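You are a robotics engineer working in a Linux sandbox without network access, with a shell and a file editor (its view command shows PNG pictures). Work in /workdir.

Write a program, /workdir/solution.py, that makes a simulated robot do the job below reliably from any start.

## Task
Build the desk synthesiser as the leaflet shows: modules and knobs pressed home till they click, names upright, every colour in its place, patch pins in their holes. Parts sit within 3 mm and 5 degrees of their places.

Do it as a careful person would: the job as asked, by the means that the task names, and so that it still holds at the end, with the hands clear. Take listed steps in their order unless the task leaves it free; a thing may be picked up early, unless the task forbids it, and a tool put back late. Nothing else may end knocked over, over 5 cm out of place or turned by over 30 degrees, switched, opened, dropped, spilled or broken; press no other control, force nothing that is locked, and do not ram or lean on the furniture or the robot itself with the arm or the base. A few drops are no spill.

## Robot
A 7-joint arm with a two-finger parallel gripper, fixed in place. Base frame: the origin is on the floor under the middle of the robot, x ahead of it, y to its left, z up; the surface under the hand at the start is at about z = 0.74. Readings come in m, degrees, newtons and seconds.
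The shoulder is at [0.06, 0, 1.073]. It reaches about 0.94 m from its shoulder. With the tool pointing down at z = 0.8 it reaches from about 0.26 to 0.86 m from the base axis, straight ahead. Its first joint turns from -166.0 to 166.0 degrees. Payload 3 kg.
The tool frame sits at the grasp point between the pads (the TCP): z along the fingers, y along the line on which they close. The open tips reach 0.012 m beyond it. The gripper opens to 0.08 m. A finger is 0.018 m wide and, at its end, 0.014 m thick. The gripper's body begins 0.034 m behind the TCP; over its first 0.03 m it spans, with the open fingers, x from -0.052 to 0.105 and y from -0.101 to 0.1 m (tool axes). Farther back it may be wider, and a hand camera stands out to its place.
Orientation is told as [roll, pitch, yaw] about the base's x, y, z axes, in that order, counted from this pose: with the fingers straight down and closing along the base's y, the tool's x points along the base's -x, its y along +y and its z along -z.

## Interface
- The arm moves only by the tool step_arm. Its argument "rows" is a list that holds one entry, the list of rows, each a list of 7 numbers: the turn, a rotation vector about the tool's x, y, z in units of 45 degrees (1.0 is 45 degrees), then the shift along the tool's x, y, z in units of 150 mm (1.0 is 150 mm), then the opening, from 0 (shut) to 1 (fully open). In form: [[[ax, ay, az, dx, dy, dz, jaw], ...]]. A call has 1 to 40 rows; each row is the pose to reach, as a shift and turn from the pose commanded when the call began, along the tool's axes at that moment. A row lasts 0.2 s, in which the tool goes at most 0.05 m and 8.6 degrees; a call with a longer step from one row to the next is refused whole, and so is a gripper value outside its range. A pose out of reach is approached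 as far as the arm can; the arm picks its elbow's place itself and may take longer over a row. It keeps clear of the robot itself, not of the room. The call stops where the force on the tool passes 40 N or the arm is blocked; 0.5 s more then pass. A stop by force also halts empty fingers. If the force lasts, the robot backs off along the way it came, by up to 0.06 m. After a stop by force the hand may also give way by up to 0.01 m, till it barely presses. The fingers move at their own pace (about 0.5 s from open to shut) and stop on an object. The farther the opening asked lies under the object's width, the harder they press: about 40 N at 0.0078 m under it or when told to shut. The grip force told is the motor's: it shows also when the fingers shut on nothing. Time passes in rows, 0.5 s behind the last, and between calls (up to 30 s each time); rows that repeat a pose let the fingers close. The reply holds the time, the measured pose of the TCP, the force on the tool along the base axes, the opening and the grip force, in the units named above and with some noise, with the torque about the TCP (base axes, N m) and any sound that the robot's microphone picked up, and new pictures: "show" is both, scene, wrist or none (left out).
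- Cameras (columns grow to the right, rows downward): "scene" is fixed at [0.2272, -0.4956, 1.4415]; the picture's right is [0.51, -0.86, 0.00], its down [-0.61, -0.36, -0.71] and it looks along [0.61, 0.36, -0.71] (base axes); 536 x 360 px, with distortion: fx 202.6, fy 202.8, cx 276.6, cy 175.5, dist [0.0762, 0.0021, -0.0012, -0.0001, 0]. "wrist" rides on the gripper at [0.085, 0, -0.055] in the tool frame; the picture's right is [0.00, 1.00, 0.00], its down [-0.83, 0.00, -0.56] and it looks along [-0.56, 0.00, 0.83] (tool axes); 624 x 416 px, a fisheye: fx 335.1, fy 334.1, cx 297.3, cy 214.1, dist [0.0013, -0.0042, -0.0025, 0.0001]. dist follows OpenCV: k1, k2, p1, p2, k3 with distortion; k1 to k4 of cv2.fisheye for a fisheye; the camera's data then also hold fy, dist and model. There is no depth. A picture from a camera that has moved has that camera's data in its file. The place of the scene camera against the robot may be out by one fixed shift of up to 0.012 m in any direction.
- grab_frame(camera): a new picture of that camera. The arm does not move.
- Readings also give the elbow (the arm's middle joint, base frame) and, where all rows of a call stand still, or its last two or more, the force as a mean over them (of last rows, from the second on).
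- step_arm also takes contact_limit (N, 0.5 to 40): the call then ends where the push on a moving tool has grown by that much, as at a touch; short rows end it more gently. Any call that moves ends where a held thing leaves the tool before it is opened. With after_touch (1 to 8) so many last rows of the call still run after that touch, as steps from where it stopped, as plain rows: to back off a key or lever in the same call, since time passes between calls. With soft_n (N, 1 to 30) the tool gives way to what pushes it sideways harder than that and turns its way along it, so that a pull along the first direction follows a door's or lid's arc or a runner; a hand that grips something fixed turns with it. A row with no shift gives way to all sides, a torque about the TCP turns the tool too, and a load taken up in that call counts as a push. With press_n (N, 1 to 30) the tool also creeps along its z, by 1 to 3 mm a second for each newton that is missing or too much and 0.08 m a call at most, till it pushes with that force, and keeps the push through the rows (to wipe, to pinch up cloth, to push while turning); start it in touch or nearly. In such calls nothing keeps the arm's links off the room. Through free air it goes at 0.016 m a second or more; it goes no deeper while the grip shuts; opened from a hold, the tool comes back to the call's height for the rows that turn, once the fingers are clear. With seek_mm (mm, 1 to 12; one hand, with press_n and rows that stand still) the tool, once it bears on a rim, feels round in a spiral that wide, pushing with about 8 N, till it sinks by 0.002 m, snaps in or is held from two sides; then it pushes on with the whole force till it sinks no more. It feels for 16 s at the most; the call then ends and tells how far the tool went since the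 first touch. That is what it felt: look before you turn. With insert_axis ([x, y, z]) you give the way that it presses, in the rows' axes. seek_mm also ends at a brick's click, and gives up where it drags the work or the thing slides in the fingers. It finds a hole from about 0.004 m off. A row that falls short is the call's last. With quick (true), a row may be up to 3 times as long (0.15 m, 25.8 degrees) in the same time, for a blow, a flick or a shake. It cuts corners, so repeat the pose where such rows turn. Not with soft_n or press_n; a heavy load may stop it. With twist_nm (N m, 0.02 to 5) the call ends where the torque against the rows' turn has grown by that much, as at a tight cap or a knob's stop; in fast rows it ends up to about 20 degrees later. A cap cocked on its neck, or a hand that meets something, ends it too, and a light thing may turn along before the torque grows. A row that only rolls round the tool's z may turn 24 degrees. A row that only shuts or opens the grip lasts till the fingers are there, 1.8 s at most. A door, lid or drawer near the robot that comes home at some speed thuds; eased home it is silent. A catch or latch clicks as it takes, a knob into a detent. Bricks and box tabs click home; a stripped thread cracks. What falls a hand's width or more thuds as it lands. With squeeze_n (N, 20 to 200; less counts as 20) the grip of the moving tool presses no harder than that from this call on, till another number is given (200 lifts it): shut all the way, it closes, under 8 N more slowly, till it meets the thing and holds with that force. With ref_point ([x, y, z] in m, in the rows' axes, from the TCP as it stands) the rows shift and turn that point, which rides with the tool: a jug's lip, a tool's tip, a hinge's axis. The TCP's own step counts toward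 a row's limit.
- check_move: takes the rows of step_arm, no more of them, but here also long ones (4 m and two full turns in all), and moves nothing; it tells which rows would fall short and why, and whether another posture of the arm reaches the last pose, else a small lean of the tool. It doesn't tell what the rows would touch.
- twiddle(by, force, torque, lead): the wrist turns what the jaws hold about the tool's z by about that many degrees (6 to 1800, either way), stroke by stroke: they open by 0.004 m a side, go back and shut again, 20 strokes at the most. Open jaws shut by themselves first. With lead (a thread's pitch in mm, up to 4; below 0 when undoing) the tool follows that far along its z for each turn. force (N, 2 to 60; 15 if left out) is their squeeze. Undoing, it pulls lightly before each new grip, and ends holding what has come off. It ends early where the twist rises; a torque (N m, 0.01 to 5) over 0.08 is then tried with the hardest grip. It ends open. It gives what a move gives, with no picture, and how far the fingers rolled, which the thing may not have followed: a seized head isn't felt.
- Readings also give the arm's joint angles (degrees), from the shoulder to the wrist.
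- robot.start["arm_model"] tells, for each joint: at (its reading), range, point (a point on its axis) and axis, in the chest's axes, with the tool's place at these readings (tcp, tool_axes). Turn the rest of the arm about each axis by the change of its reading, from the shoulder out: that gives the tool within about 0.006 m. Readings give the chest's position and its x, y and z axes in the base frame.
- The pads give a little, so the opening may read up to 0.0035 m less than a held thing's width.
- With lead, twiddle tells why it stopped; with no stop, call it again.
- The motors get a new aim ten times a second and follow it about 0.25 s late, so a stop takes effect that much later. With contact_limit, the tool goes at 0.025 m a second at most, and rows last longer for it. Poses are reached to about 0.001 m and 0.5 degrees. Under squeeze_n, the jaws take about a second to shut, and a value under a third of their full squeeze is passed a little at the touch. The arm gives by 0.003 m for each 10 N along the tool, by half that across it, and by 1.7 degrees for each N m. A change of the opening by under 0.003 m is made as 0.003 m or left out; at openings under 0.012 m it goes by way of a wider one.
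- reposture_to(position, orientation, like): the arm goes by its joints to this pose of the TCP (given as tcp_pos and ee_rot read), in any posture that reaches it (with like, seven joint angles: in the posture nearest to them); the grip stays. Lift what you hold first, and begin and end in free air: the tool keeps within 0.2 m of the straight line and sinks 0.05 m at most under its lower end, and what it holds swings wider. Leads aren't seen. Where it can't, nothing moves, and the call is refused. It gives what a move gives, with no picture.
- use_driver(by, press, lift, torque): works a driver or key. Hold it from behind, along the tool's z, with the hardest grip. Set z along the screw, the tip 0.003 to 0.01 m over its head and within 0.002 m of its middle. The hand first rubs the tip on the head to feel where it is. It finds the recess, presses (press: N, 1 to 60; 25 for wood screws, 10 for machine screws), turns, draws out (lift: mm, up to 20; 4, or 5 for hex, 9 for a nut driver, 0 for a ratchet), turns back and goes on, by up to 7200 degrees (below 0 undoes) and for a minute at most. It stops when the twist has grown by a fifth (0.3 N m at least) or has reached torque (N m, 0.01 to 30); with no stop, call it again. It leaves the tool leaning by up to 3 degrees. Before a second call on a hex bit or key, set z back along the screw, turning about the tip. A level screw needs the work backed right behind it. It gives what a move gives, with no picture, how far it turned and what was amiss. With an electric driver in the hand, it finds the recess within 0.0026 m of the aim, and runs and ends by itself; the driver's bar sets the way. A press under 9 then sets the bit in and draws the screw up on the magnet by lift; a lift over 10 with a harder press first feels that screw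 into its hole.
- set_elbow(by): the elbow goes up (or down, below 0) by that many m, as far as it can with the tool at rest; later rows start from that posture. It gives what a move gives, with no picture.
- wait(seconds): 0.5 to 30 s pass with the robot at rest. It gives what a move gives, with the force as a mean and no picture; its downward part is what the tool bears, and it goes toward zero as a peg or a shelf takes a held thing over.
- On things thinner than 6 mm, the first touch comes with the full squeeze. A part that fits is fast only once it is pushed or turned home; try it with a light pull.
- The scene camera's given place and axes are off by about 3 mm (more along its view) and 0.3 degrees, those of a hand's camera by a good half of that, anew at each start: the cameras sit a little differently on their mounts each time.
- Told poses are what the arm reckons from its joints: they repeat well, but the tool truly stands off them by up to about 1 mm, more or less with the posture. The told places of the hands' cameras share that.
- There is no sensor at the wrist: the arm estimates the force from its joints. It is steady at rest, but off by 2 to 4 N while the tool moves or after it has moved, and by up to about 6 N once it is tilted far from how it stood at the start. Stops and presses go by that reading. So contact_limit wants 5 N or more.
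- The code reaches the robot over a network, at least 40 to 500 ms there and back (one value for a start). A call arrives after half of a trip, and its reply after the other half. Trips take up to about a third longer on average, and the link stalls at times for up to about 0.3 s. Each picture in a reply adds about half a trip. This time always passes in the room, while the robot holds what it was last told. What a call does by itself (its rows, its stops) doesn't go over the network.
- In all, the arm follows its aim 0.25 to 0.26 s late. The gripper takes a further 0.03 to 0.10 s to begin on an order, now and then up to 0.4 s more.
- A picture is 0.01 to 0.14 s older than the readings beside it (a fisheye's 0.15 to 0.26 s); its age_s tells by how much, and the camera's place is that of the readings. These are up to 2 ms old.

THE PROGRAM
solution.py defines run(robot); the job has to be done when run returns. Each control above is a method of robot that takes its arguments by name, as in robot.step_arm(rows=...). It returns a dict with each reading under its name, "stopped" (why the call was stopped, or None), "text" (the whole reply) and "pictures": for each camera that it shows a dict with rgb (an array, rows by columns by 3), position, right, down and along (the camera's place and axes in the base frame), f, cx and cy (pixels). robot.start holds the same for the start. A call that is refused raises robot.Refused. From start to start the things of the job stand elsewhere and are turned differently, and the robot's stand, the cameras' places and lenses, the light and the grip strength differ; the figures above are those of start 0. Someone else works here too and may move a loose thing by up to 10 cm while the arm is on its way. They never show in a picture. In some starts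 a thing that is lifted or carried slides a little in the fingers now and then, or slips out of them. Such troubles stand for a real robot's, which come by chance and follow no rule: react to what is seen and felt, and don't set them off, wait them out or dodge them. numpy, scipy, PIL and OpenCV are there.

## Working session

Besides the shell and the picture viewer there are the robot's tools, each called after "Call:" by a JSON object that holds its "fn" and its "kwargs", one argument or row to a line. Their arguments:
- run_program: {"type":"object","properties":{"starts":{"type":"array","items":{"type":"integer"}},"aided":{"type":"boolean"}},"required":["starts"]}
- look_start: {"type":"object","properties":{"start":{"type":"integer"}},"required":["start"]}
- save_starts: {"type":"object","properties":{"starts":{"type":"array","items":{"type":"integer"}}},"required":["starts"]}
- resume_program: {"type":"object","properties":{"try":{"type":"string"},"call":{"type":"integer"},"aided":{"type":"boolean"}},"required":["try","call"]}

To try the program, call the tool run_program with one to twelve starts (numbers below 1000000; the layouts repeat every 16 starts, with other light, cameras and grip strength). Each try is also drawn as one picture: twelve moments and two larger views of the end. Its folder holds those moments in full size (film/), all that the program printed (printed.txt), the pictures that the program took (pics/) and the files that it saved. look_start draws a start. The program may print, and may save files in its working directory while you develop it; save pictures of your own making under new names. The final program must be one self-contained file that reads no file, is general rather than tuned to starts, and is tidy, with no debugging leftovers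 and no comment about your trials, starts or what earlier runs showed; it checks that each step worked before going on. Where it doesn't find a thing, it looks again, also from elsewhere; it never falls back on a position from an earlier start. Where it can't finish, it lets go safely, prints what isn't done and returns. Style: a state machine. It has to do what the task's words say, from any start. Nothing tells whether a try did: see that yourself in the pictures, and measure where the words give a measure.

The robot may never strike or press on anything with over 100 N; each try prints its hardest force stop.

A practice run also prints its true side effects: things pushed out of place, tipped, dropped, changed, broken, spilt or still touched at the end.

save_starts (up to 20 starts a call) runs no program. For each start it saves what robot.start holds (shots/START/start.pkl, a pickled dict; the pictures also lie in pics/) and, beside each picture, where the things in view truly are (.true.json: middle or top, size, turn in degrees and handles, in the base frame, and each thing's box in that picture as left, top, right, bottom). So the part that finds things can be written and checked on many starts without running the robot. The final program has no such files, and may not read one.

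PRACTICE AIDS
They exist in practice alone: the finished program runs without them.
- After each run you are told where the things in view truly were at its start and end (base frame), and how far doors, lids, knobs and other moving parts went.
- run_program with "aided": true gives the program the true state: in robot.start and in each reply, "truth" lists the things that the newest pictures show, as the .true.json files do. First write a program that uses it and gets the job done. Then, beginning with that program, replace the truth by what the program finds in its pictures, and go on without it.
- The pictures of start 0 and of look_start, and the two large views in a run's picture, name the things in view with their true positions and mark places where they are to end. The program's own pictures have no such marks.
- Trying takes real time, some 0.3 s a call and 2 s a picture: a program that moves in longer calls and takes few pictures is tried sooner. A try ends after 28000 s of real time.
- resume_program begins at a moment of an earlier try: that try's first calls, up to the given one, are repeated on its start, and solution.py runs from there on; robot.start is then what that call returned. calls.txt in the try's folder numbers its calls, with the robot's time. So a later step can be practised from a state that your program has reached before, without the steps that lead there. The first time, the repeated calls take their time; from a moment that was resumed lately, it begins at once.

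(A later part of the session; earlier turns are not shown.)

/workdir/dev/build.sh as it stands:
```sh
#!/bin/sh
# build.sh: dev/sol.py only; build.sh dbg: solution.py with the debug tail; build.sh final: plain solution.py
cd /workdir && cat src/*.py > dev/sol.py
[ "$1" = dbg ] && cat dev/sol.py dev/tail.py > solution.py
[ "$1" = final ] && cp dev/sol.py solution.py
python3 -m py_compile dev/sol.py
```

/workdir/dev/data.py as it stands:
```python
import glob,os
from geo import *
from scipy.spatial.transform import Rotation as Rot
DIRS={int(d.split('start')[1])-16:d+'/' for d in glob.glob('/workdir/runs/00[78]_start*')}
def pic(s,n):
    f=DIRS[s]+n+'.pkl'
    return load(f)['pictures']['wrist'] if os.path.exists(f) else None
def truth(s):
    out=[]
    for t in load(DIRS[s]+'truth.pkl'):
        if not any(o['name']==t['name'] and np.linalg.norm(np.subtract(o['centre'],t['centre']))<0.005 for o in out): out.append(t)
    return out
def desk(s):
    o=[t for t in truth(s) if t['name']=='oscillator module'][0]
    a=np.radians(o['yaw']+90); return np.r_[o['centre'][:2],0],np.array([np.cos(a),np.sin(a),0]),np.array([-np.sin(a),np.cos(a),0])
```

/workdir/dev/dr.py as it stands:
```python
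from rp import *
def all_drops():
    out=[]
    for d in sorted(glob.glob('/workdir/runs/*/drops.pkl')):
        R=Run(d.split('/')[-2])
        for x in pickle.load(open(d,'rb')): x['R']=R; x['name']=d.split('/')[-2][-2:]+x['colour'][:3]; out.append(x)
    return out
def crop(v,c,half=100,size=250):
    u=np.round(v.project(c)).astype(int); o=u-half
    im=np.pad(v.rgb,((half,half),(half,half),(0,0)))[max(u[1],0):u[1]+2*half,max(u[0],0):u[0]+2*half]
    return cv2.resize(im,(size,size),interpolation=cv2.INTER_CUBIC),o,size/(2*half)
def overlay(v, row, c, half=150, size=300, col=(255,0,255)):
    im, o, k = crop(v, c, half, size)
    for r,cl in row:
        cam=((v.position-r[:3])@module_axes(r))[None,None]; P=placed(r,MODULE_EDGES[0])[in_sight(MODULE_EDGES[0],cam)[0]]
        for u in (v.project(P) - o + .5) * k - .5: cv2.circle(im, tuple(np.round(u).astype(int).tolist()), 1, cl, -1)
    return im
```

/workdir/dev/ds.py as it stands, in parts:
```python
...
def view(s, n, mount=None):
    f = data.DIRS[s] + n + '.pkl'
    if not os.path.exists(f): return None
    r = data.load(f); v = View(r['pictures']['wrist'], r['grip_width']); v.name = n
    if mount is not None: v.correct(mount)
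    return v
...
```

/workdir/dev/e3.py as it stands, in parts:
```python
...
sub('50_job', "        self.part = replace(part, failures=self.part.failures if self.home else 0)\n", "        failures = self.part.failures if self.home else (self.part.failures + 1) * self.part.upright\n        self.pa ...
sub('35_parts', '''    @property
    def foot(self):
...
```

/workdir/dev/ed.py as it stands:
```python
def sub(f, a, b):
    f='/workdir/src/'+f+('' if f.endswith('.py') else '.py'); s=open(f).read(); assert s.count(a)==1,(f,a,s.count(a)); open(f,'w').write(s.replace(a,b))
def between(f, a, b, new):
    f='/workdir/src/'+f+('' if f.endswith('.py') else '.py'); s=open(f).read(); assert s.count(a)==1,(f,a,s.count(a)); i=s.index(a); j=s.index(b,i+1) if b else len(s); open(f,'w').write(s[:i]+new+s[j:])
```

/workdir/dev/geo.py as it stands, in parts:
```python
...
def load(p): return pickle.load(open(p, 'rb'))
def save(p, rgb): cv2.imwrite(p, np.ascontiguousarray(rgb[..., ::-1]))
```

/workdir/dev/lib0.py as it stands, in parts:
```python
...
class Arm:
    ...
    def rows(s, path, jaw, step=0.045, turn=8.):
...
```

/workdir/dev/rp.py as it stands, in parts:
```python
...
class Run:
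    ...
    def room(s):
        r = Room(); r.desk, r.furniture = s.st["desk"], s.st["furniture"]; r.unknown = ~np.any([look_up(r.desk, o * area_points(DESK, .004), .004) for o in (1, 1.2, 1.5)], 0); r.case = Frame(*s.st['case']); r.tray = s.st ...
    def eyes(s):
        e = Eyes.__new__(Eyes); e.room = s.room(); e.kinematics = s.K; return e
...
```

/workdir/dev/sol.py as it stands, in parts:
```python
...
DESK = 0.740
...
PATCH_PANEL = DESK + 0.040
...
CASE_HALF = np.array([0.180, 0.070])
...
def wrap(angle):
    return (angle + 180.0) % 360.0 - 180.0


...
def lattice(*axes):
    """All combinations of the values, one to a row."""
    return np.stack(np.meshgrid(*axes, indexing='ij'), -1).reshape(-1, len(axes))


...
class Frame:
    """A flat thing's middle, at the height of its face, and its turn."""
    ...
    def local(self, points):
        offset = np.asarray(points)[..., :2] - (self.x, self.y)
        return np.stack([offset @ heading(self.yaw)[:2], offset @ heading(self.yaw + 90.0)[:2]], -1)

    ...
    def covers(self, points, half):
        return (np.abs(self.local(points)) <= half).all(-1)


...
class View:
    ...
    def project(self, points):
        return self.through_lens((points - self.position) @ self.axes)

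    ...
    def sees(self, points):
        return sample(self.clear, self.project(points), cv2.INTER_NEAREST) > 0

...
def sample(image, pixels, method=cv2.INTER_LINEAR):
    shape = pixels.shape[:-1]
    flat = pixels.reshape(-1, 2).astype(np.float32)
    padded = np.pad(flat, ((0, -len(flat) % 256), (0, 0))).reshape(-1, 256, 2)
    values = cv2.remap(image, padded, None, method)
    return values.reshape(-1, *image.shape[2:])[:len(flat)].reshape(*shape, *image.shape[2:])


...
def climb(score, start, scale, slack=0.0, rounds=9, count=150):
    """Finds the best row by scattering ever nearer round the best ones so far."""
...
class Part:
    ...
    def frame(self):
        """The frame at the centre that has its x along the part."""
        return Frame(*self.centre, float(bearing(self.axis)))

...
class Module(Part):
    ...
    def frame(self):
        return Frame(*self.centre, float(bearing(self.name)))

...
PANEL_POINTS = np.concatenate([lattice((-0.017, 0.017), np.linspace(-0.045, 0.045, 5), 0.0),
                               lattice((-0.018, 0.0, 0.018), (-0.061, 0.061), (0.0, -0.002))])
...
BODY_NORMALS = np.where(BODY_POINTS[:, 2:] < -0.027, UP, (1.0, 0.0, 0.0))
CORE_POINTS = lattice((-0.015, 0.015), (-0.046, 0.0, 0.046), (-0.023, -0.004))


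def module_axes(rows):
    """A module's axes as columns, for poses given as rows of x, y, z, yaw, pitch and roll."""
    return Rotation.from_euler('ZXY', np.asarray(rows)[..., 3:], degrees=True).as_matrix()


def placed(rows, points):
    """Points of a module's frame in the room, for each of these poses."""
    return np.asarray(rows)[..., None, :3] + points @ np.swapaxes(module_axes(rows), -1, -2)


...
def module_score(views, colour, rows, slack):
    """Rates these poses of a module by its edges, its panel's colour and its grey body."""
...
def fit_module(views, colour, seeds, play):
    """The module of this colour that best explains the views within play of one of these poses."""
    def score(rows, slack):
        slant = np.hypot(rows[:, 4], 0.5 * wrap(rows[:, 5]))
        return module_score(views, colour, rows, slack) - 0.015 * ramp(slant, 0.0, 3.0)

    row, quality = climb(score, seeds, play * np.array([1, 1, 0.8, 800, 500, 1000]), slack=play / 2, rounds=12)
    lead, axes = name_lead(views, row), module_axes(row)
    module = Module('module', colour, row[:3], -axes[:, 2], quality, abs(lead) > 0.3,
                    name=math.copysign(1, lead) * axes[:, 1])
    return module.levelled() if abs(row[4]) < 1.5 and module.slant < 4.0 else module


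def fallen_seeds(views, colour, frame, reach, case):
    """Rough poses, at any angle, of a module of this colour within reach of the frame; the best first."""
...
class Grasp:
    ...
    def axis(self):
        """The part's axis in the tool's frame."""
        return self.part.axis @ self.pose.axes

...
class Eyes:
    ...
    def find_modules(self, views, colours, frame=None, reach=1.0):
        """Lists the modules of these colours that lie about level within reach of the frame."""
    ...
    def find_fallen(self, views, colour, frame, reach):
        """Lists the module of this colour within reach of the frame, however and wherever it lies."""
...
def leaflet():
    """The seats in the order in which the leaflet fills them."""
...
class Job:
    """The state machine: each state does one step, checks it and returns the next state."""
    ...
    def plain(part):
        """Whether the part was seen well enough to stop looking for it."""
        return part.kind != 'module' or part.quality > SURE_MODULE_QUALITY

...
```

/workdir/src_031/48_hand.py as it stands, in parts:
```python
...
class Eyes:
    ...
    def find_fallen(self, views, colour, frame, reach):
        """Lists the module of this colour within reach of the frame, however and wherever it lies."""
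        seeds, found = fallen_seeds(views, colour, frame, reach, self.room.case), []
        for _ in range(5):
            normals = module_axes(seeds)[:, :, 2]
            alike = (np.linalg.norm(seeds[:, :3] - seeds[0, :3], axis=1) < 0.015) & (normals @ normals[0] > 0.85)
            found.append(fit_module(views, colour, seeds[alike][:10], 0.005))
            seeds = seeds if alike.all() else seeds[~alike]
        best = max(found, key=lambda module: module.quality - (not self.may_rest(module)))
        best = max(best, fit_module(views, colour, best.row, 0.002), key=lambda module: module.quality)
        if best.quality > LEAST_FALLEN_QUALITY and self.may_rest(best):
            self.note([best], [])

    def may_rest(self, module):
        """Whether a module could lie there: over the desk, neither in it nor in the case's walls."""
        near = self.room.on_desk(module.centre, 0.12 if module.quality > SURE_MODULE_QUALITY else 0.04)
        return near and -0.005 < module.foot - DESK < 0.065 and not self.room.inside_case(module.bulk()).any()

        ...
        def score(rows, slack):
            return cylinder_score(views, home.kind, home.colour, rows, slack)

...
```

```bash
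cd /workdir/dev; cat > a.py <<'E'
from dr import *
R=Run('032_start152')
g=np.array([0.3506, 0.6824, 0.7735, -52.9, 1.2, -82.1])
vs=[R.view(n) for n in (42,43)]
ims=[]
for v in vs:
    ims.append(np.vstack([v.rgb, np.dstack([v.tints['silver'],v.tints['grey'],v.tints['black']])]))
save(np.hstack(ims)) if 'save' in dir() else None
E
grep -n "def save" -A4 ds.py; OMP_NUM_THREADS=1 python a.py
```

```text
Traceback (most recent call last):
  File "/workdir/dev/a.py", line 8, in <module>
    save(np.hstack(ims)) if 'save' in dir() else None
    ~~~~^^^^^^^^^^^^^^^^
TypeError: save() missing 1 required positional argument: 'rgb'
```

View /workdir/v/a.png

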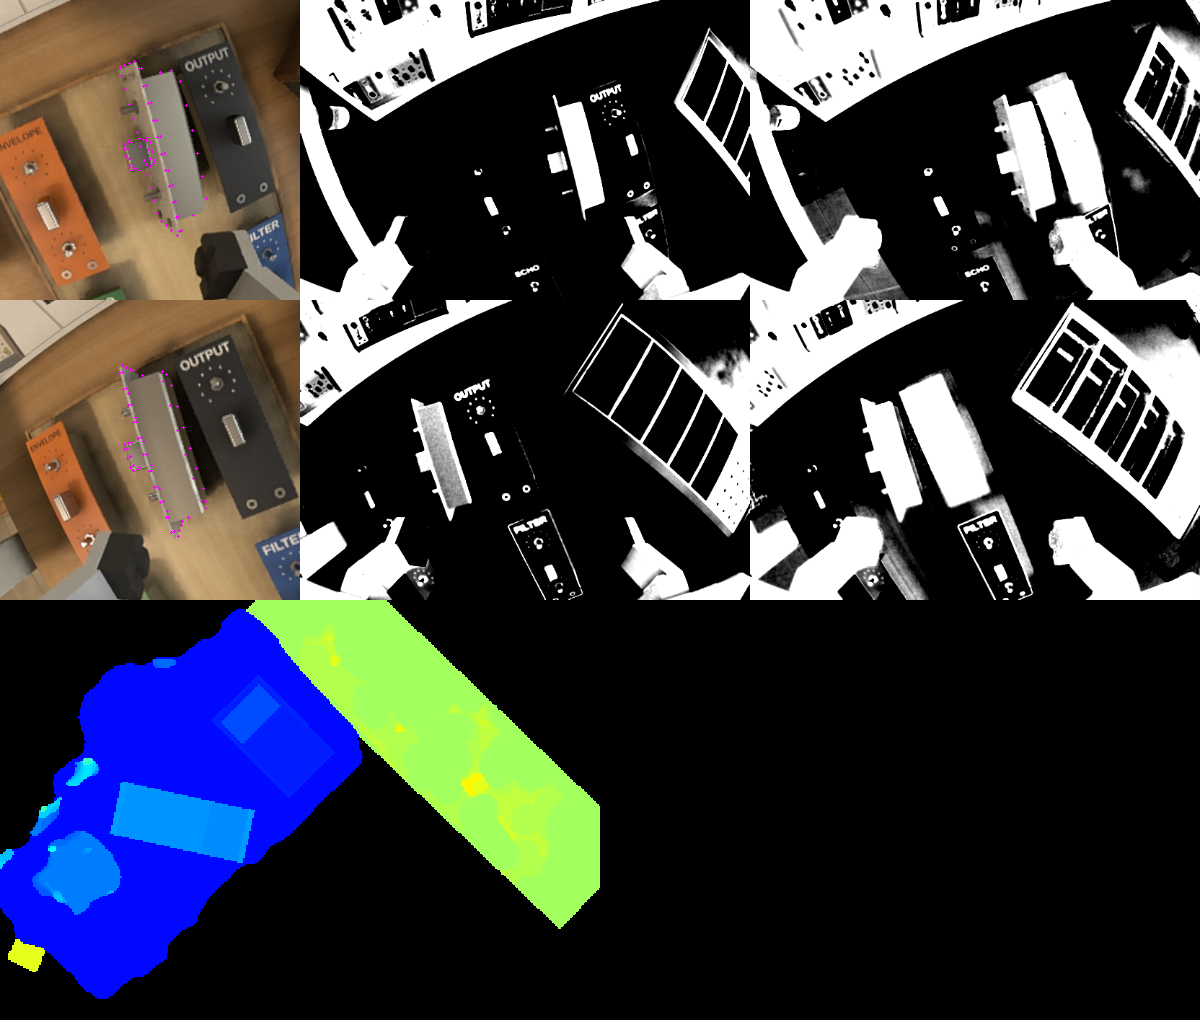

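```bash
cd /workdir/dev; cat ds.py | head -20; cat > fs2.py <<'E'
"""Runs find_modules + find_fallen on the set; prints a summary."""
from dr import *
import sys, sol
from multiprocessing import Pool
def cases():
    S=pickle.load(open('/tmp/fs0.pkl','rb'))
    S.append(dict(name='152',run='032_start152',pics=[42,43],colour='silver',row=np.array([0.3506,0.6824,0.7735,-52.9,1.2,-82.1]),at=np.array([.353,.668,DESK]),fitted=0))
    return S
_R={}
def getR(n):
    if n not in _R: _R[n]=Run(n)
    return _R[n]
def err(m,g):
    A=module_axes(g); d=np.linalg.norm((m.centre-0.014*(-m.axis))-(g[:3]-0.014*A[:,2]))
    return 1000*d, np.degrees(np.arccos(np.clip(-m.axis@A[:,2],-1,1))), np.degrees(np.arccos(min(1,abs(m.name@A[:,1]))))
def one(s):
    R=getR(s['run']); e=R.eyes(); vs=[R.view(n) for n in s['pics']]; fr=Frame(*s['at'],0.)
    e.room.fitted=leaflet()[:s['fitted']] if isinstance(s['fitted'],int) else []
    reach=s.get('reach',.17)
    e.find_modules(vs,[s['colour']],fr,reach+.06)
    if not any(Job.plain(p) and fr.covers(p.centre,reach+.06) for p in e.room.loose): e.find_fallen(vs,s['colour'],fr,reach)
    L=sorted(e.room.loose,key=lambda p:-p.quality)
    return [(p.quality,p.slant,p.centre,err(p,s['row']) if s['row'] is not None else None) for p in L]
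if __name__=='__main__':
    S=cases(); print(type(S[0]['fitted']), S[0]['fitted'])
    with Pool(2) as P: out=P.map(one,S,chunksize=4)
    pickle.dump(out,open('/tmp/fs_%s.pkl'%sys.argv[1],'wb'))
    good=0
    for s,o in zip(S,out):
        ok=bool(o) and o[0][3][0]<8 and max(o[0][3][1:])<15; good+=ok
        if not ok or o[0][0]<.62 or len(o)>1: print(s['name'],'OK ' if ok else 'BAD','slant %d'%np.degrees(np.arccos(module_axes(s['row'])[2,2])),[(round(q,2),int(sl),np.round(e).astype(int).tolist()) for q,sl,c,e in o])
    print(good,len(S))
E
sh build.sh 2>/dev/null || (cd ..; sh dev/build.sh); time OMP_NUM_THREADS=1 python fs2.py base
```

```text
import data, pickle, os, time, sys
from sol import *
from geo import save
np.set_printoptions(suppress=True, precision=4, linewidth=200)
def view(s, n, mount=None):
    f = data.DIRS[s] + n + '.pkl'
    if not os.path.exists(f): return None
    r = data.load(f); v = View(r['pictures']['wrist'], r['grip_width']); v.name = n
    if mount is not None: v.correct(mount)
    return v
def views(s, pre, mount=None):
    return [v for v in (view(s, f'{p}{i}', mount) for p in pre.split() for i in range(6)) if v is not None]
truth = data.truth
CAL = pickle.load(open('/workdir/dev/cal.pkl', 'rb')) if os.path.exists('/workdir/dev/cal.pkl') else {}
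_W={}
def wviews(s, pre):
    m,row=CAL[s]
    if s not in _W: _W[s]=panel_colour(views(s,'cal',m),Frame(*row))
    V=views(s,pre,m)
    for v in V: v.balance(_W[s])
<class 'int'> 1
50oraa OK  slant 83 [(0.61, 82, [1, 1, 3])]
50grea BAD slant 135 []
50greb BAD slant 135 [(0.55, 26, [154, 121, 70])]
50blaa OK  slant 12 [(0.67, 11, [5, 3, 3]), (0.55, 15, [192, 27, 16])]
51oraa BAD slant 13 [(0.59, 34, [48, 25, 69])]
52oraa BAD slant 30 [(0.72, 39, [9, 19, 18])]
52orab BAD slant 30 []
52blaa BAD slant 0 [(0.66, 30, [204, 30, 38]), (0.55, 13, [242, 14, 26])]
53oraa OK  slant 83 [(0.57, 84, [2, 1, 4])]
53orab OK  slant 83 [(0.61, 82, [1, 1, 0])]
56sila BAD slant 77 [(0.6, 27, [121, 91, 65])]
56silb BAD slant 77 [(0.5, 157, [186, 97, 76])]
56blua BAD slant 33 [(0.68, 29, [10, 5, 5])]
57blaa OK  slant 0 [(0.58, 8, [6, 10, 10])]
152 BAD slant 82 [(0.53, 7, [149, 82, 82])]
39 49
real	1m41.116s
user	3m16.539s
sys	0m2.260s
```

```bash
cd /workdir/dev; cat > a.py <<'E'
from fs2 import *
S=cases(); names=['50grea','50greb','51oraa','52oraa','52orab','52blaa','56sila','56silb','152','53oraa']
ims=[]
for s in S:
    if s['name'] in names:
        R=getR(s['run']); vs=[R.view(n) for n in s['pics']]
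        q=fit_module(vs,s['colour'],s['row'],0.002).quality
        print(s['name'],round(q,2),s['row'])
        row=[]
        for v in vs:
            im=overlay(v,[(s['row'],(255,0,255))],s['row'][:3],130,260); cv2.putText(im,s['name'],(2,14),0,.5,(255,255,255)); row.append(im)
        ims.append(np.vstack(row))
save('/workdir/v/a.png',np.vstack([np.hstack(ims[:5]),np.hstack(ims[5:])])) if False else cv2.imwrite('/workdir/v/a.png',np.vstack([np.hstack(ims[:5]),np.hstack(ims[5:])])[...,::-1])
E
OMP_NUM_THREADS=1 python a.py
```

```text
50grea 0.61 [   0.2628    0.3585    0.764  -142.5931   -6.7085  136.2083]
50greb 0.59 [   0.2628    0.3585    0.764  -142.5931   -6.7085  136.2083]
51oraa 0.61 [  0.5117   0.3573   0.8063 146.4955   4.4666  12.5622]
52oraa 0.75 [  0.427    0.461    0.8188 135.6516   2.3887 -30.8919]
52orab 0.53 [  0.427    0.461    0.8188 135.6516   2.3887 -30.8919]
52blaa 0.62 [  0.496    0.3919   0.8089 -44.5975  -0.1083  -0.9134]
53oraa 0.57 [  0.277    0.5748   0.7694 -23.131    0.1605 -83.8152]
56sila 0.57 [  0.3522   0.6954   0.7721 -67.2829  -0.1988 -77.0475]
56silb 0.55 [  0.3522   0.6954   0.7721 -67.2829  -0.1988 -77.0475]
152 0.51 [  0.3506   0.6824   0.7735 -52.9      1.2    -82.1   ]
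```

View /workdir/v/a.png

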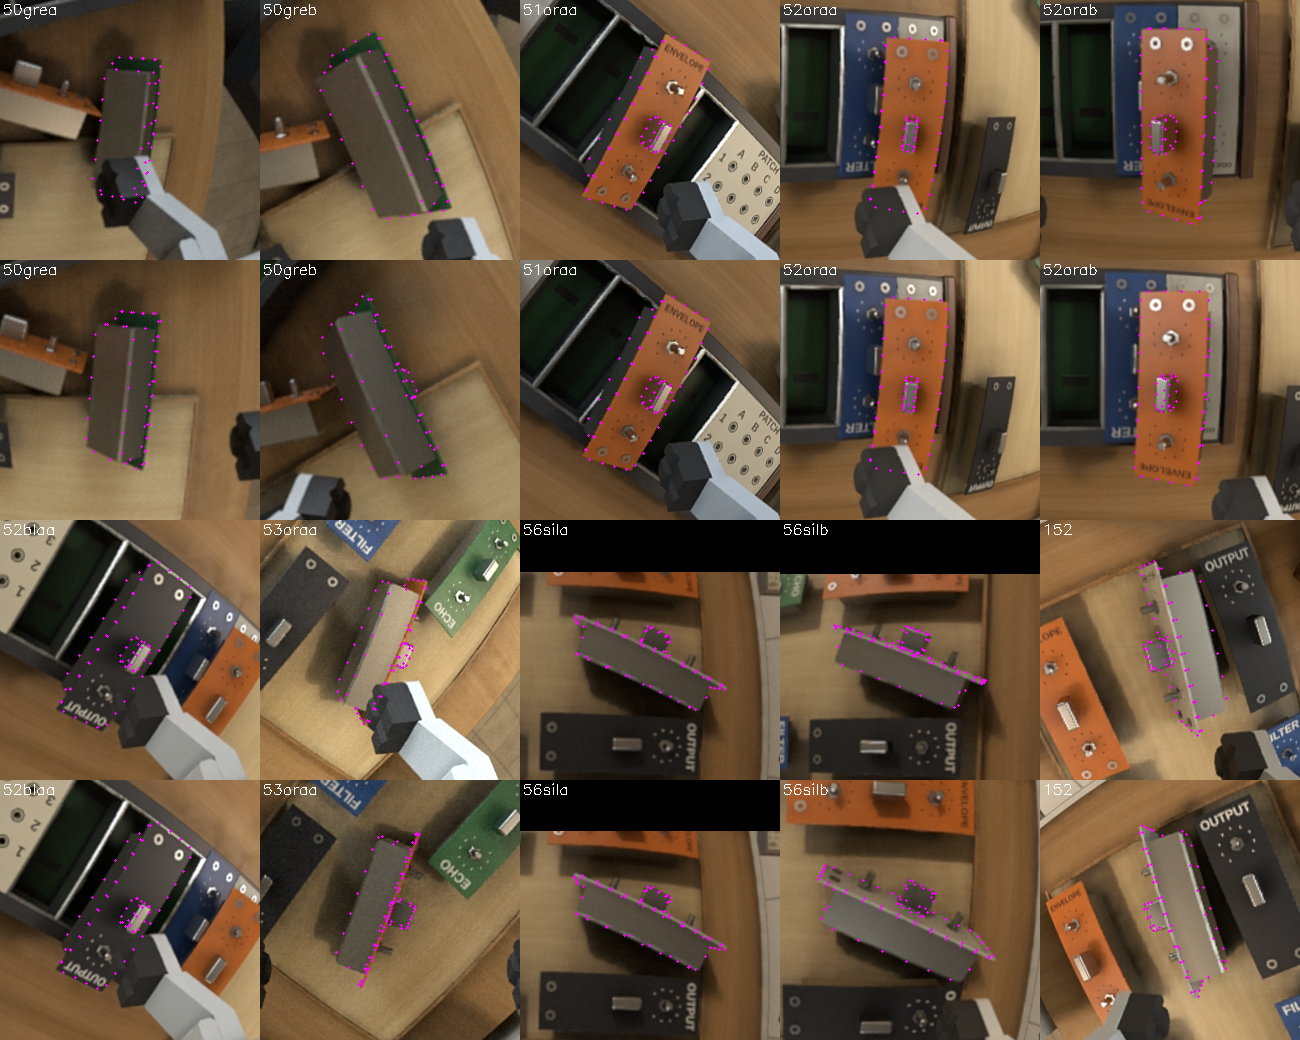

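```bash
cd /workdir/dev; cat > fs3.py <<'E'
"""Experiments with fallen_seeds; prints for each stage the best closeness to the truth."""
from fs2 import *
def closeness(rows,g):
    A=module_axes(rows); G=module_axes(g)
    d=np.linalg.norm((rows[:,:3]-.014*A[:,:,2])-(g[:3]-.014*G[:,2]),axis=1)
    a=np.degrees(np.arccos(np.clip(A[:,:,2]@G[:,2],-1,1))); b=np.degrees(np.arccos(np.clip(np.abs(A[:,:,1]@G[:,1]),0,1)))
    return (d<.011)&(a<28)&(b<14)
def seeds_x(views, colour, frame, reach, case, g, V):
    step, random = 0.004, np.random.default_rng(0)
    corner = np.array([frame.x - reach - 0.08, frame.y - reach - 0.08, DESK - 0.02])
    shape = np.int32(np.array([2 * reach + 0.16, 2 * reach + 0.16, 0.17]) / step)
    cells = corner + step * lattice(*map(np.arange, shape))
    panel, solid, count = 0.0, 0.0, 0
    for view in views:
        tint, seen = view.tint(colour), view.sees(cells)
        both = cv2.GaussianBlur(np.dstack([tint, np.maximum(tint, view.tint('grey'))]), (0, 0), 3)
        both = sample(both, view.project(cells)).T * seen
        panel, solid, count = panel + both[0], solid + both[1], count + seen
    panel, solid = (total / np.maximum(count, max(2, len(views) - 2)) for total in (panel, solid))
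    odds = solid ** 6 * np.sqrt(ndimage.gaussian_filter(panel.reshape(shape), 3)).ravel() + 1e-12
    odds *= (frame.covers(cells, reach) & (cells[:, 2] < DESK + 0.105)
             & (cells[:, 2] > np.where(case.covers(cells, CASE_HALF + 0.005), PATCH_PANEL, DESK + 0.015)))
    if V.get('norm'):
        crowd=ndimage.gaussian_filter(odds.reshape(shape).sum(-1),V['norm'])
        odds=(odds.reshape(shape)/(crowd[...,None]+V.get('eps',.1)*crowd.max())).ravel()
    if V.get('prior'): odds*=np.exp(-(np.linalg.norm(frame.local(cells),axis=1)/V['prior'])**2)
    shell = np.concatenate([lattice((-0.033, 0.033), (-0.04, 0.04), (-0.022, 0.002)),
                            lattice((-0.012, 0.012), (-0.075, 0.075), (-0.02, 0.0))])
    def share(volume, points):
        indices = np.moveaxis(np.int32((points - corner) / step + 0.5), -1, 0)
        return volume[np.ravel_multi_index(indices, shape, mode='clip')].mean(1)
    def promise(rows):
        core, around = placed(rows, CORE_POINTS), placed(rows, shell)
        return (share(panel, placed(rows, PANEL_POINTS)) - 0.5 * share(panel, around)
                + share(solid, core) - 0.7 * share(solid, around) - (core[..., 2].min(1) < DESK - 0.002))
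    seeds = cells[random.choice(len(cells), 240000, p=odds / odds.sum())]
    seeds = np.hstack([seeds, random.normal(0, (400, 15, 85), seeds.shape)])
    if V.get('mid'): seeds[:,:3]+=V['mid']*module_axes(seeds)[:,:,2]
    rep=[int(closeness(seeds,g).sum())]
    seeds = seeds[np.argsort(-np.concatenate([promise(rows) for rows in np.split(seeds, 48)]))[:40000]]
    rep.append(int(closeness(seeds,g).sum()))
    families = np.column_stack([seeds[:, :2] // 0.05, np.abs(wrap(seeds[:, 5])) // 55]) @ (1000, 10, 1)
    firsts = np.concatenate([np.flatnonzero(families == family)[:70] for family in np.unique(families)])
    seeds = seeds[np.sort(firsts)[:3000]]
    rep.append(int(closeness(seeds,g).sum()))
    seeds=seeds[np.argsort(-module_score(views, colour, seeds, 0.003))]
    c=np.flatnonzero(closeness(seeds,g)); rep.append(int(c[0]) if len(c) else -1)
    return rep
VAR=[{},{'norm':8},{'norm':8,'prior':.15},{'norm':8,'prior':.15,'mid':.01}]
def job(s):
    R=getR(s['run']); vs=[R.view(n) for n in s['pics']]; room=R.room()
    return [seeds_x(vs,s['colour'],Frame(*s['at'],0.),.17,room.case,s['row'],V) for V in VAR]
if __name__=='__main__':
    S=[s for s in cases() if module_axes(s['row'])[2,2]<.985 or s['row'][2]>.79]
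    with Pool(2) as P: out=P.map(job,S,chunksize=2)
    for s,o in zip(S,out): print('%-7s %3d'%(s['name'],np.degrees(np.arccos(module_axes(s['row'])[2,2]))),*['%-22s'%str(r) for r in o])
E
time OMP_NUM_THREADS=1 python fs3.py
```

```text
48oraa    0 [50, 50, 16, 0]        [34, 34, 12, 0]        [44, 44, 11, 0]        [37, 37, 14, 1]       
48orab    0 [52, 52, 15, 2]        [41, 41, 11, 3]        [46, 46, 13, 3]        [59, 59, 21, 0]       
50oraa   83 [36, 27, 15, 0]        [21, 13, 10, 6]        [28, 18, 10, 1]        [68, 45, 28, 0]       
50orab   83 [52, 36, 19, 0]        [47, 35, 25, 0]        [49, 32, 18, 0]        [74, 45, 29, 0]       
50grea  135 [3, 0, 0, -1]          [7, 2, 2, 165]         [6, 0, 0, -1]          [3, 1, 1, 8]          
50greb  135 [2, 1, 1, 1172]        [8, 4, 4, 553]         [19, 12, 12, 16]       [4, 3, 3, 155]        
50blaa   12 [27, 27, 13, 0]        [18, 18, 11, 0]        [22, 22, 11, 0]        [22, 22, 8, 3]        
50blab   12 [53, 53, 18, 0]        [40, 40, 17, 0]        [44, 44, 22, 0]        [36, 36, 24, 0]       
51blua   62 [147, 110, 71, 1]      [79, 51, 41, 0]        [93, 73, 51, 0]        [104, 70, 49, 0]      
51blub   62 [123, 85, 57, 0]       [77, 57, 49, 0]        [108, 79, 59, 0]       [103, 75, 59, 0]      
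51oraa   13 [22, 15, 0, -1]        [22, 21, 0, -1]        [27, 22, 0, -1]        [59, 57, 7, 0]        
51orab   13 [29, 29, 7, 72]        [15, 15, 4, 2]         [24, 24, 4, 2]         [37, 37, 12, 3]       
52oraa   30 [64, 43, 0, -1]        [30, 26, 0, -1]        [52, 36, 0, -1]        [43, 34, 0, -1]       
52orab   30 [66, 46, 0, -1]        [71, 38, 0, -1]        [73, 36, 0, -1]        [84, 51, 0, -1]       
52blaa    0 [14, 7, 0, -1]         [9, 7, 0, -1]          [5, 3, 0, -1]          [11, 4, 0, -1]        
52blab    0 [41, 41, 5, 0]         [22, 22, 4, 0]         [28, 28, 3, 3]         [27, 27, 4, 4]        
53sila   37 [21, 20, 10, 0]        [10, 9, 6, 0]          [15, 14, 9, 0]         [22, 22, 16, 0]       
53silb   37 [17, 16, 6, 0]         [16, 16, 6, 2]         [19, 18, 6, 1]         [11, 11, 7, 0]        
53oraa   83 [66, 60, 37, 1]        [43, 40, 25, 0]        [41, 38, 18, 2]        [79, 67, 26, 1]       
53orab   83 [42, 37, 27, 0]        [30, 29, 18, 0]        [32, 31, 21, 0]        [81, 75, 36, 0]       
53grea   20 [21, 17, 10, 29]       [26, 25, 17, 0]        [24, 19, 14, 8]        [25, 20, 12, 0]       
53greb   20 [25, 22, 12, 4]        [22, 18, 13, 1]        [27, 23, 17, 0]        [35, 30, 15, 0]       
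53blaa    0 [26, 26, 12, 1]        [14, 14, 9, 0]         [27, 27, 13, 0]        [29, 29, 15, 1]       
53blab    0 [35, 35, 17, 0]        [20, 20, 8, 1]         [21, 21, 11, 0]        [23, 23, 11, 1]       
55oraa   11 [67, 64, 10, 6]        [58, 58, 12, 0]        [59, 58, 9, 29]        [41, 41, 12, 1]       
55orab   11 [67, 67, 28, 0]        [37, 37, 12, 4]        [34, 34, 16, 1]        [40, 40, 15, 5]       
56sila   77 [18, 11, 6, 102]       [9, 7, 6, 20]          [16, 16, 9, 2]         [12, 10, 7, 34]       
56silb   77 [9, 6, 3, 398]         [17, 11, 3, 108]       [31, 23, 6, 3]         [32, 27, 5, 56]       
56blua   33 [16, 15, 6, 66]        [10, 10, 4, 10]        [14, 14, 9, 7]         [21, 21, 8, 4]        
56blub   33 [24, 24, 6, 19]        [19, 19, 12, 0]        [17, 17, 9, 7]         [20, 20, 8, 9]        
56oraa   40 [33, 33, 15, 0]        [21, 21, 11, 20]       [19, 19, 10, 3]        [22, 22, 13, 1]       
56orab   40 [21, 21, 4, 10]        [9, 9, 7, 52]          [17, 17, 5, 0]         [29, 29, 13, 0]       
56grea   13 [27, 26, 2, 6]         [16, 16, 0, -1]        [16, 16, 3, 1]         [12, 12, 2, 8]        
56greb   13 [31, 29, 10, 0]        [21, 21, 8, 0]         [23, 23, 9, 1]         [14, 14, 6, 0]        
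57blua    3 [79, 79, 20, 0]        [52, 52, 18, 0]        [50, 50, 14, 2]        [49, 49, 21, 0]       
57blub    3 [71, 71, 16, 0]        [57, 57, 26, 0]        [66, 66, 23, 0]        [71, 71, 31, 0]       
57blaa    0 [49, 49, 10, 0]        [31, 31, 15, 0]        [36, 36, 7, 0]         [30, 30, 12, 3]       
57blab    0 [47, 47, 20, 2]        [23, 23, 13, 0]        [29, 29, 13, 0]        [36, 36, 19, 0]       
152      82 [16, 13, 9, 181]       [11, 11, 5, 693]       [29, 29, 8, 238]       [35, 35, 15, 75]      
real	3m12.244s
user	6m14.455s
sys	0m5.949s
```

```bash
cd /workdir; sed -n '/^def climb/,/^def fit_case/p' src/30_view.py | head -90; sed -n '/^def edge_score/,/^$/p;/^def tint_score/,/^$/p' src/30_view.py | head -50
```

```text
def climb(score, start, scale, slack=0.0, rounds=9, count=150):
    """Finds the best row by scattering ever nearer round the best ones so far."""
    random = np.random.default_rng(0)
    best = np.atleast_2d(start).astype(float)
    for done in range(rounds):
        size = 3 * count if done == 0 else count
        trials = best[np.arange(size) % len(best)]
        trials = trials + 0.62 ** done * np.array(scale) * random.standard_normal(trials.shape)
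        trials = np.concatenate([best, trials])
        scores = score(trials, slack * max(0.0, 1 - done / 4))
        best = trials[np.argsort(-scores)[:max(2, 14 - 2 * done)]]
    return best[0], float(scores.max())


# ---------------------------------------------------------------------- the case and the tray

PAINT = {'silver': (170, 168, 165), 'blue': (35, 70, 140), 'orange': (200, 95, 30),
         'green': (65, 130, 70), 'black': (45, 45, 48), 'cream': (205, 195, 165),
         'oak': (160, 115, 70), 'pine': (195, 165, 120)}


def draw_case(step, fitted):
    """The case from above, with so many modules in it."""
    drawing = Drawing(CASE_HALF, step, (85, 55, 40))
    drawing.box(0, 0, (0.168, 0.080), (55, 55, 60))
    drawing.box(BAYS[2], 0, (0.115, 0.056), (110, 110, 110))
    for bay, x in enumerate(BAYS):
        if bay < fitted:
            drawing.box(x, 0, MODULE_HALF, PAINT[MODULES[bay][1]])
        else:
            drawing.box(x, 0, (0.020, 0.052), (24, 40, 24))
    drawing.box(0.116, 0, (0.052, 0.055), PAINT['cream'])
    for x, y in HOLES:
        drawing.disc(x, y, 0.004, (70, 65, 55))
    return drawing


def vertex(three):
    return 0.5 * (three[0] - three[2]) / min(three[0] - 2 * three[1] + three[2], -1e-9)


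def find_holes(views, case, play):
    """The views that show patch holes within play of their expected places, with those holes and their pixels."""
    socket = Drawing((0.007, 0.007), 0.00035, (200,))
    for radius, shade in ((0.0050, 70), (0.0040, 200), (0.0026, 25)):
        socket.disc(0, 0, radius, (shade,))
    pattern, sightings = cv2.GaussianBlur(socket.image, (0, 0), 1.2), []
    for view in views:
        grey, found = view.rgb.mean(2, dtype=np.float32), []
        for hole in HOLES:
            about = Frame(*case.at(*hole), case.yaw)
            plan, seen = view.plan(grey, about, socket.half + play, socket.step)
            scores = cv2.matchTemplate(plan, pattern, cv2.TM_CCOEFF_NORMED)
            _, score, _, (x, y) = cv2.minMaxLoc(scores)
            if score > 0.7 and seen.all() and 0 < min(x, y) and max(x, y) < len(scores) - 1:
                peak = np.array([x + vertex(scores[y, x - 1:x + 2]), y + vertex(scores[y - 1:y + 2, x])])
                found.append((hole, view.project(about.at(*(peak - (len(scores) - 1) / 2) * socket.step))))
        if len(found) >= 6:
            sightings.append((view, *map(np.array, zip(*found))))
    return sightings


def fit_case(views, case, play):
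def edge_score(views, points, normals, slack, weights=1.0):
    """How sharply the pictures change across these points; one score for each row of points."""
    total, count = 0.0, 0.0
    for view in views:
        pixel = np.linalg.norm(points.reshape(-1, 3)[0] - view.position) / view.focal[0]
        step = normals * (pixel + slack)
        outside, inside = view.project(points + step), view.project(points - step)
        change = np.linalg.norm(sample(view.relief, outside) - sample(view.relief, inside), axis=-1)
        seen = sample(view.clear, outside, cv2.INTER_NEAREST) * weights
        total = total + (seen * change / (change + 0.25)).sum(-1)
        count = count + seen.sum(-1)
    return total / (count + 0.05 * points.shape[-2])

def tint_score(views, points, *colours):
    """The share of these points that has one of the colours; one score for each row of points."""
    total, count = 0.0, 1e-6
    for view in views:
        pixels = view.project(points)
        seen = sample(view.clear, pixels, cv2.INTER_NEAREST)
        tint = np.max([sample(view.tints[colour], pixels) for colour in colours], 0)
        total = total + (seen * tint).sum(-1) / 255
        count = count + seen.sum(-1)
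    return total / count
```

```bash
cd /workdir/dev; cat > a.py <<'E'
from ed import *
sub('35_parts','''    odds *= (frame.covers(cells, reach) & (cells[:, 2] < DESK + 0.105)
             & (cells[:, 2] > np.where(case.covers(cells, CASE_HALF + 0.005), PATCH_PANEL, DESK + 0.015)))
''','''    odds *= (frame.covers(cells, reach) & (cells[:, 2] < DESK + 0.105)
             & (cells[:, 2] > np.where(case.covers(cells, CASE_HALF + 0.005), PATCH_PANEL, DESK + 0.015)))
    crowding = ndimage.gaussian_filter(odds.reshape(shape).sum(-1), 8)
    odds *= np.exp(-(frame.local(cells) ** 2).sum(1) / 0.15 ** 2)
    odds /= np.repeat(crowding + 0.1 * crowding.max(), shape[2])
''')
sub('35_parts','''    seeds = np.hstack([seeds, random.normal(0, (400, 15, 85), seeds.shape)])
''','''    seeds = np.hstack([seeds, random.normal(0, (400, 15, 85), seeds.shape)])
    seeds[:, :3] += 0.007 * module_axes(seeds)[:, :, 2]
''')
sub('35_parts','''    seeds = seeds[np.sort(firsts)[:3000]]
    return seeds[np.argsort(-module_score(views, colour, seeds, 0.003))]
''','''    return seeds[np.sort(firsts)[:3000]]


def unlike(rows, scores, count):
    """So many of these poses of a module, the best first, leaving out those like a better one."""
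    axes, scores, kept = module_axes(rows), scores.copy(), []
    while len(kept) < count and np.isfinite(scores).any():
        best = scores.argmax()
        kept.append(best)
        scores[(np.linalg.norm(rows[:, :3] - rows[best, :3], axis=1) < 0.015)
               & (axes[:, :, 2] @ axes[best, :, 2] > 0.9) & (np.abs(axes[:, :, 1] @ axes[best, :, 1]) > 0.9)] = -np.inf
    return rows[kept]


def sift(score, seeds, count):
    """Improves many unlike poses of a module side by side, and keeps so many of them."""
    random = np.random.default_rng(0)
    seeds = unlike(seeds, score(seeds, 0.003), 80)
    for play in (0.005, 0.004, 0.003, 0.002):
        trials = seeds[:, None] + play * MODULE_PLAY * random.standard_normal((len(seeds), 24, 6))
        trials[:, 0] = seeds
        scores = score(trials.reshape(-1, 6), play / 2).reshape(len(seeds), -1)
        seeds = trials[np.arange(len(seeds)), scores.argmax(1)]
    return unlike(seeds, scores.max(1), count)
''')
sub('35_parts','''climb(score, seeds, play * np.array([1, 1, 0.8, 800, 500, 1000]), slack''','''climb(score, seeds, play * MODULE_PLAY, slack''')
sub('35_parts','''CORE_POINTS = lattice((-0.015, 0.015), (-0.046, 0.0, 0.046), (-0.023, -0.004))
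''','''CORE_POINTS = lattice((-0.015, 0.015), (-0.046, 0.0, 0.046), (-0.023, -0.004))
MODULE_PLAY = np.array([1, 1, 0.8, 800, 500, 1000])
''')
between('48_hand','''        seeds, found = fallen_seeds(''','''        best = max(best, fit_module(views, colour, best.row''','''        def remoteness(points):
            return 0.3 * np.linalg.norm(frame.local(points), axis=-1)

        seeds = sift(lambda rows, slack: module_score(views, colour, rows, slack) - remoteness(rows),
                     fallen_seeds(views, colour, frame, reach, self.room.case), 5)
        best = max((fit_module(views, colour, seed, 0.004) for seed in seeds),
                   key=lambda module: module.quality - remoteness(module.centre) - (not self.may_rest(module)))
''')
E
python a.py; cd ..; sh dev/build.sh; sed -n '/def find_fallen/,/def may_rest/p' src/48_hand.py; cd dev;  time OMP_NUM_THREADS=1 python fs2.py s1
```

```text
    def find_fallen(self, views, colour, frame, reach):
        """Lists the module of this colour within reach of the frame, however and wherever it lies."""
        def remoteness(points):
            return 0.3 * np.linalg.norm(frame.local(points), axis=-1)

        seeds = sift(lambda rows, slack: module_score(views, colour, rows, slack) - remoteness(rows),
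                     fallen_seeds(views, colour, frame, reach, self.room.case), 5)
        best = max((fit_module(views, colour, seed, 0.004) for seed in seeds),
                   key=lambda module: module.quality - remoteness(module.centre) - (not self.may_rest(module)))
        best = max(best, fit_module(views, colour, best.row, 0.002), key=lambda module: module.quality)
        if best.quality > LEAST_FALLEN_QUALITY and self.may_rest(best):
            self.note([best], [])

    def may_rest(self, module):
<class 'int'> 1
50oraa OK  slant 83 [(0.6, 81, [2, 2, 3])]
50grea BAD slant 135 [(0.58, 62, [224, 92, 69])]
50greb OK  slant 135 [(0.59, 131, [1, 4, 1])]
50blaa BAD slant 12 [(0.65, 19, [6, 16, 15]), (0.55, 15, [192, 27, 16])]
51blub BAD slant 62 [(0.51, 62, [18, 1, 2])]
51oraa OK  slant 13 [(0.61, 11, [1, 2, 2])]
52orab BAD slant 30 []
52blaa BAD slant 0 [(0.68, 24, [208, 24, 34]), (0.55, 13, [242, 14, 26])]
52blab BAD slant 0 [(0.58, 8, [8, 9, 9])]
53oraa OK  slant 83 [(0.57, 84, [1, 1, 4])]
53orab OK  slant 83 [(0.61, 82, [0, 1, 1])]
55oraa BAD slant 11 [(0.62, 27, [5, 26, 2])]
56sila BAD slant 77 [(0.6, 27, [121, 92, 64])]
56silb OK  slant 77 [(0.54, 77, [2, 1, 3])]
56grea BAD slant 13 [(0.63, 18, [3, 18, 5])]
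57blaa OK  slant 0 [(0.61, 0, [1, 1, 1])]
152 BAD slant 82 [(0.53, 103, [13, 174, 0])]
39 49
real	2m9.946s
user	4m14.531s
sys	0m2.232s
```

```bash
cd /workdir/dev; cat > a.py <<'E'
from fs2 import *
S=cases(); names=['50grea','50blaa','51blub','52blaa','55oraa','56sila','56grea','152']
ims=[]
for s in S:
    if s['name'] in names:
        R=getR(s['run']); e=R.eyes(); vs=[R.view(n) for n in s['pics']]; fr=Frame(*s['at'],0.)
        e.room.fitted=leaflet()[:s['fitted']]
        e.find_modules(vs,[s['colour']],fr,.23); lv=len(e.room.loose)
        if not any(Job.plain(p) and fr.covers(p.centre,.23) for p in e.room.loose): e.find_fallen(vs,s['colour'],fr,.17)
        m=max(e.room.loose,key=lambda p:p.quality)
        q=fit_module(vs,s['colour'],s['row'],0.002).quality
        print(s['name'],'true %.2f'%q,'found %.2f'%m.quality,'level ones',lv,m.row,'d %.2f'%np.linalg.norm(fr.local(m.centre)),'true d %.2f'%np.linalg.norm(fr.local(s['row'])))
        row=[]
        for v in vs:
            im=overlay(v,[(s['row'],(255,0,255)),(m.row,(0,255,0))],m.centre,130,300); cv2.putText(im,s['name'],(2,14),0,.5,(255,255,255)); row.append(im)
        ims.append(np.vstack(row))
cv2.imwrite('/workdir/v/a.png',np.vstack([np.hstack(ims[:4]),np.hstack(ims[4:])])[...,::-1])
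E
OMP_NUM_THREADS=1 python a.py
```

```text
50grea true 0.61 found 0.58 level ones 0 [  0.4705   0.2925   0.7722 148.182   -2.7976  62.1099] d 0.14 true d 0.09
50blaa true 0.68 found 0.65 level ones 1 [   0.414     0.2679    0.7978 -118.6798  -15.4735   11.4477] d 0.00 true d 0.00
51blub true 0.68 found 0.51 level ones 0 [  0.3138   0.3878   0.7677  48.3266   2.1711 -62.7798] d 0.03 true d 0.05
52blaa true 0.62 found 0.68 level ones 1 [  0.3969   0.2065   0.8434 -70.4257  23.2206   7.5387] d 0.19 true d 0.06
55oraa true 0.63 found 0.62 level ones 0 [ 0.2793  0.3921  0.797  51.6969  9.8957 25.4991] d 0.00 true d 0.00
56sila true 0.57 found 0.60 level ones 0 [  0.453    0.7204   0.8357  48.446    3.4753 -27.1857] d 0.11 true d 0.11
56grea true 0.67 found 0.63 level ones 0 [   0.4837    0.4068    0.796  -100.3994    8.314    16.6757] d 0.00 true d 0.00
152 true 0.51 found 0.53 level ones 0 [  0.3548   0.6558   0.767  -53.204    1.0921 103.9272] d 0.01 true d 0.01
```

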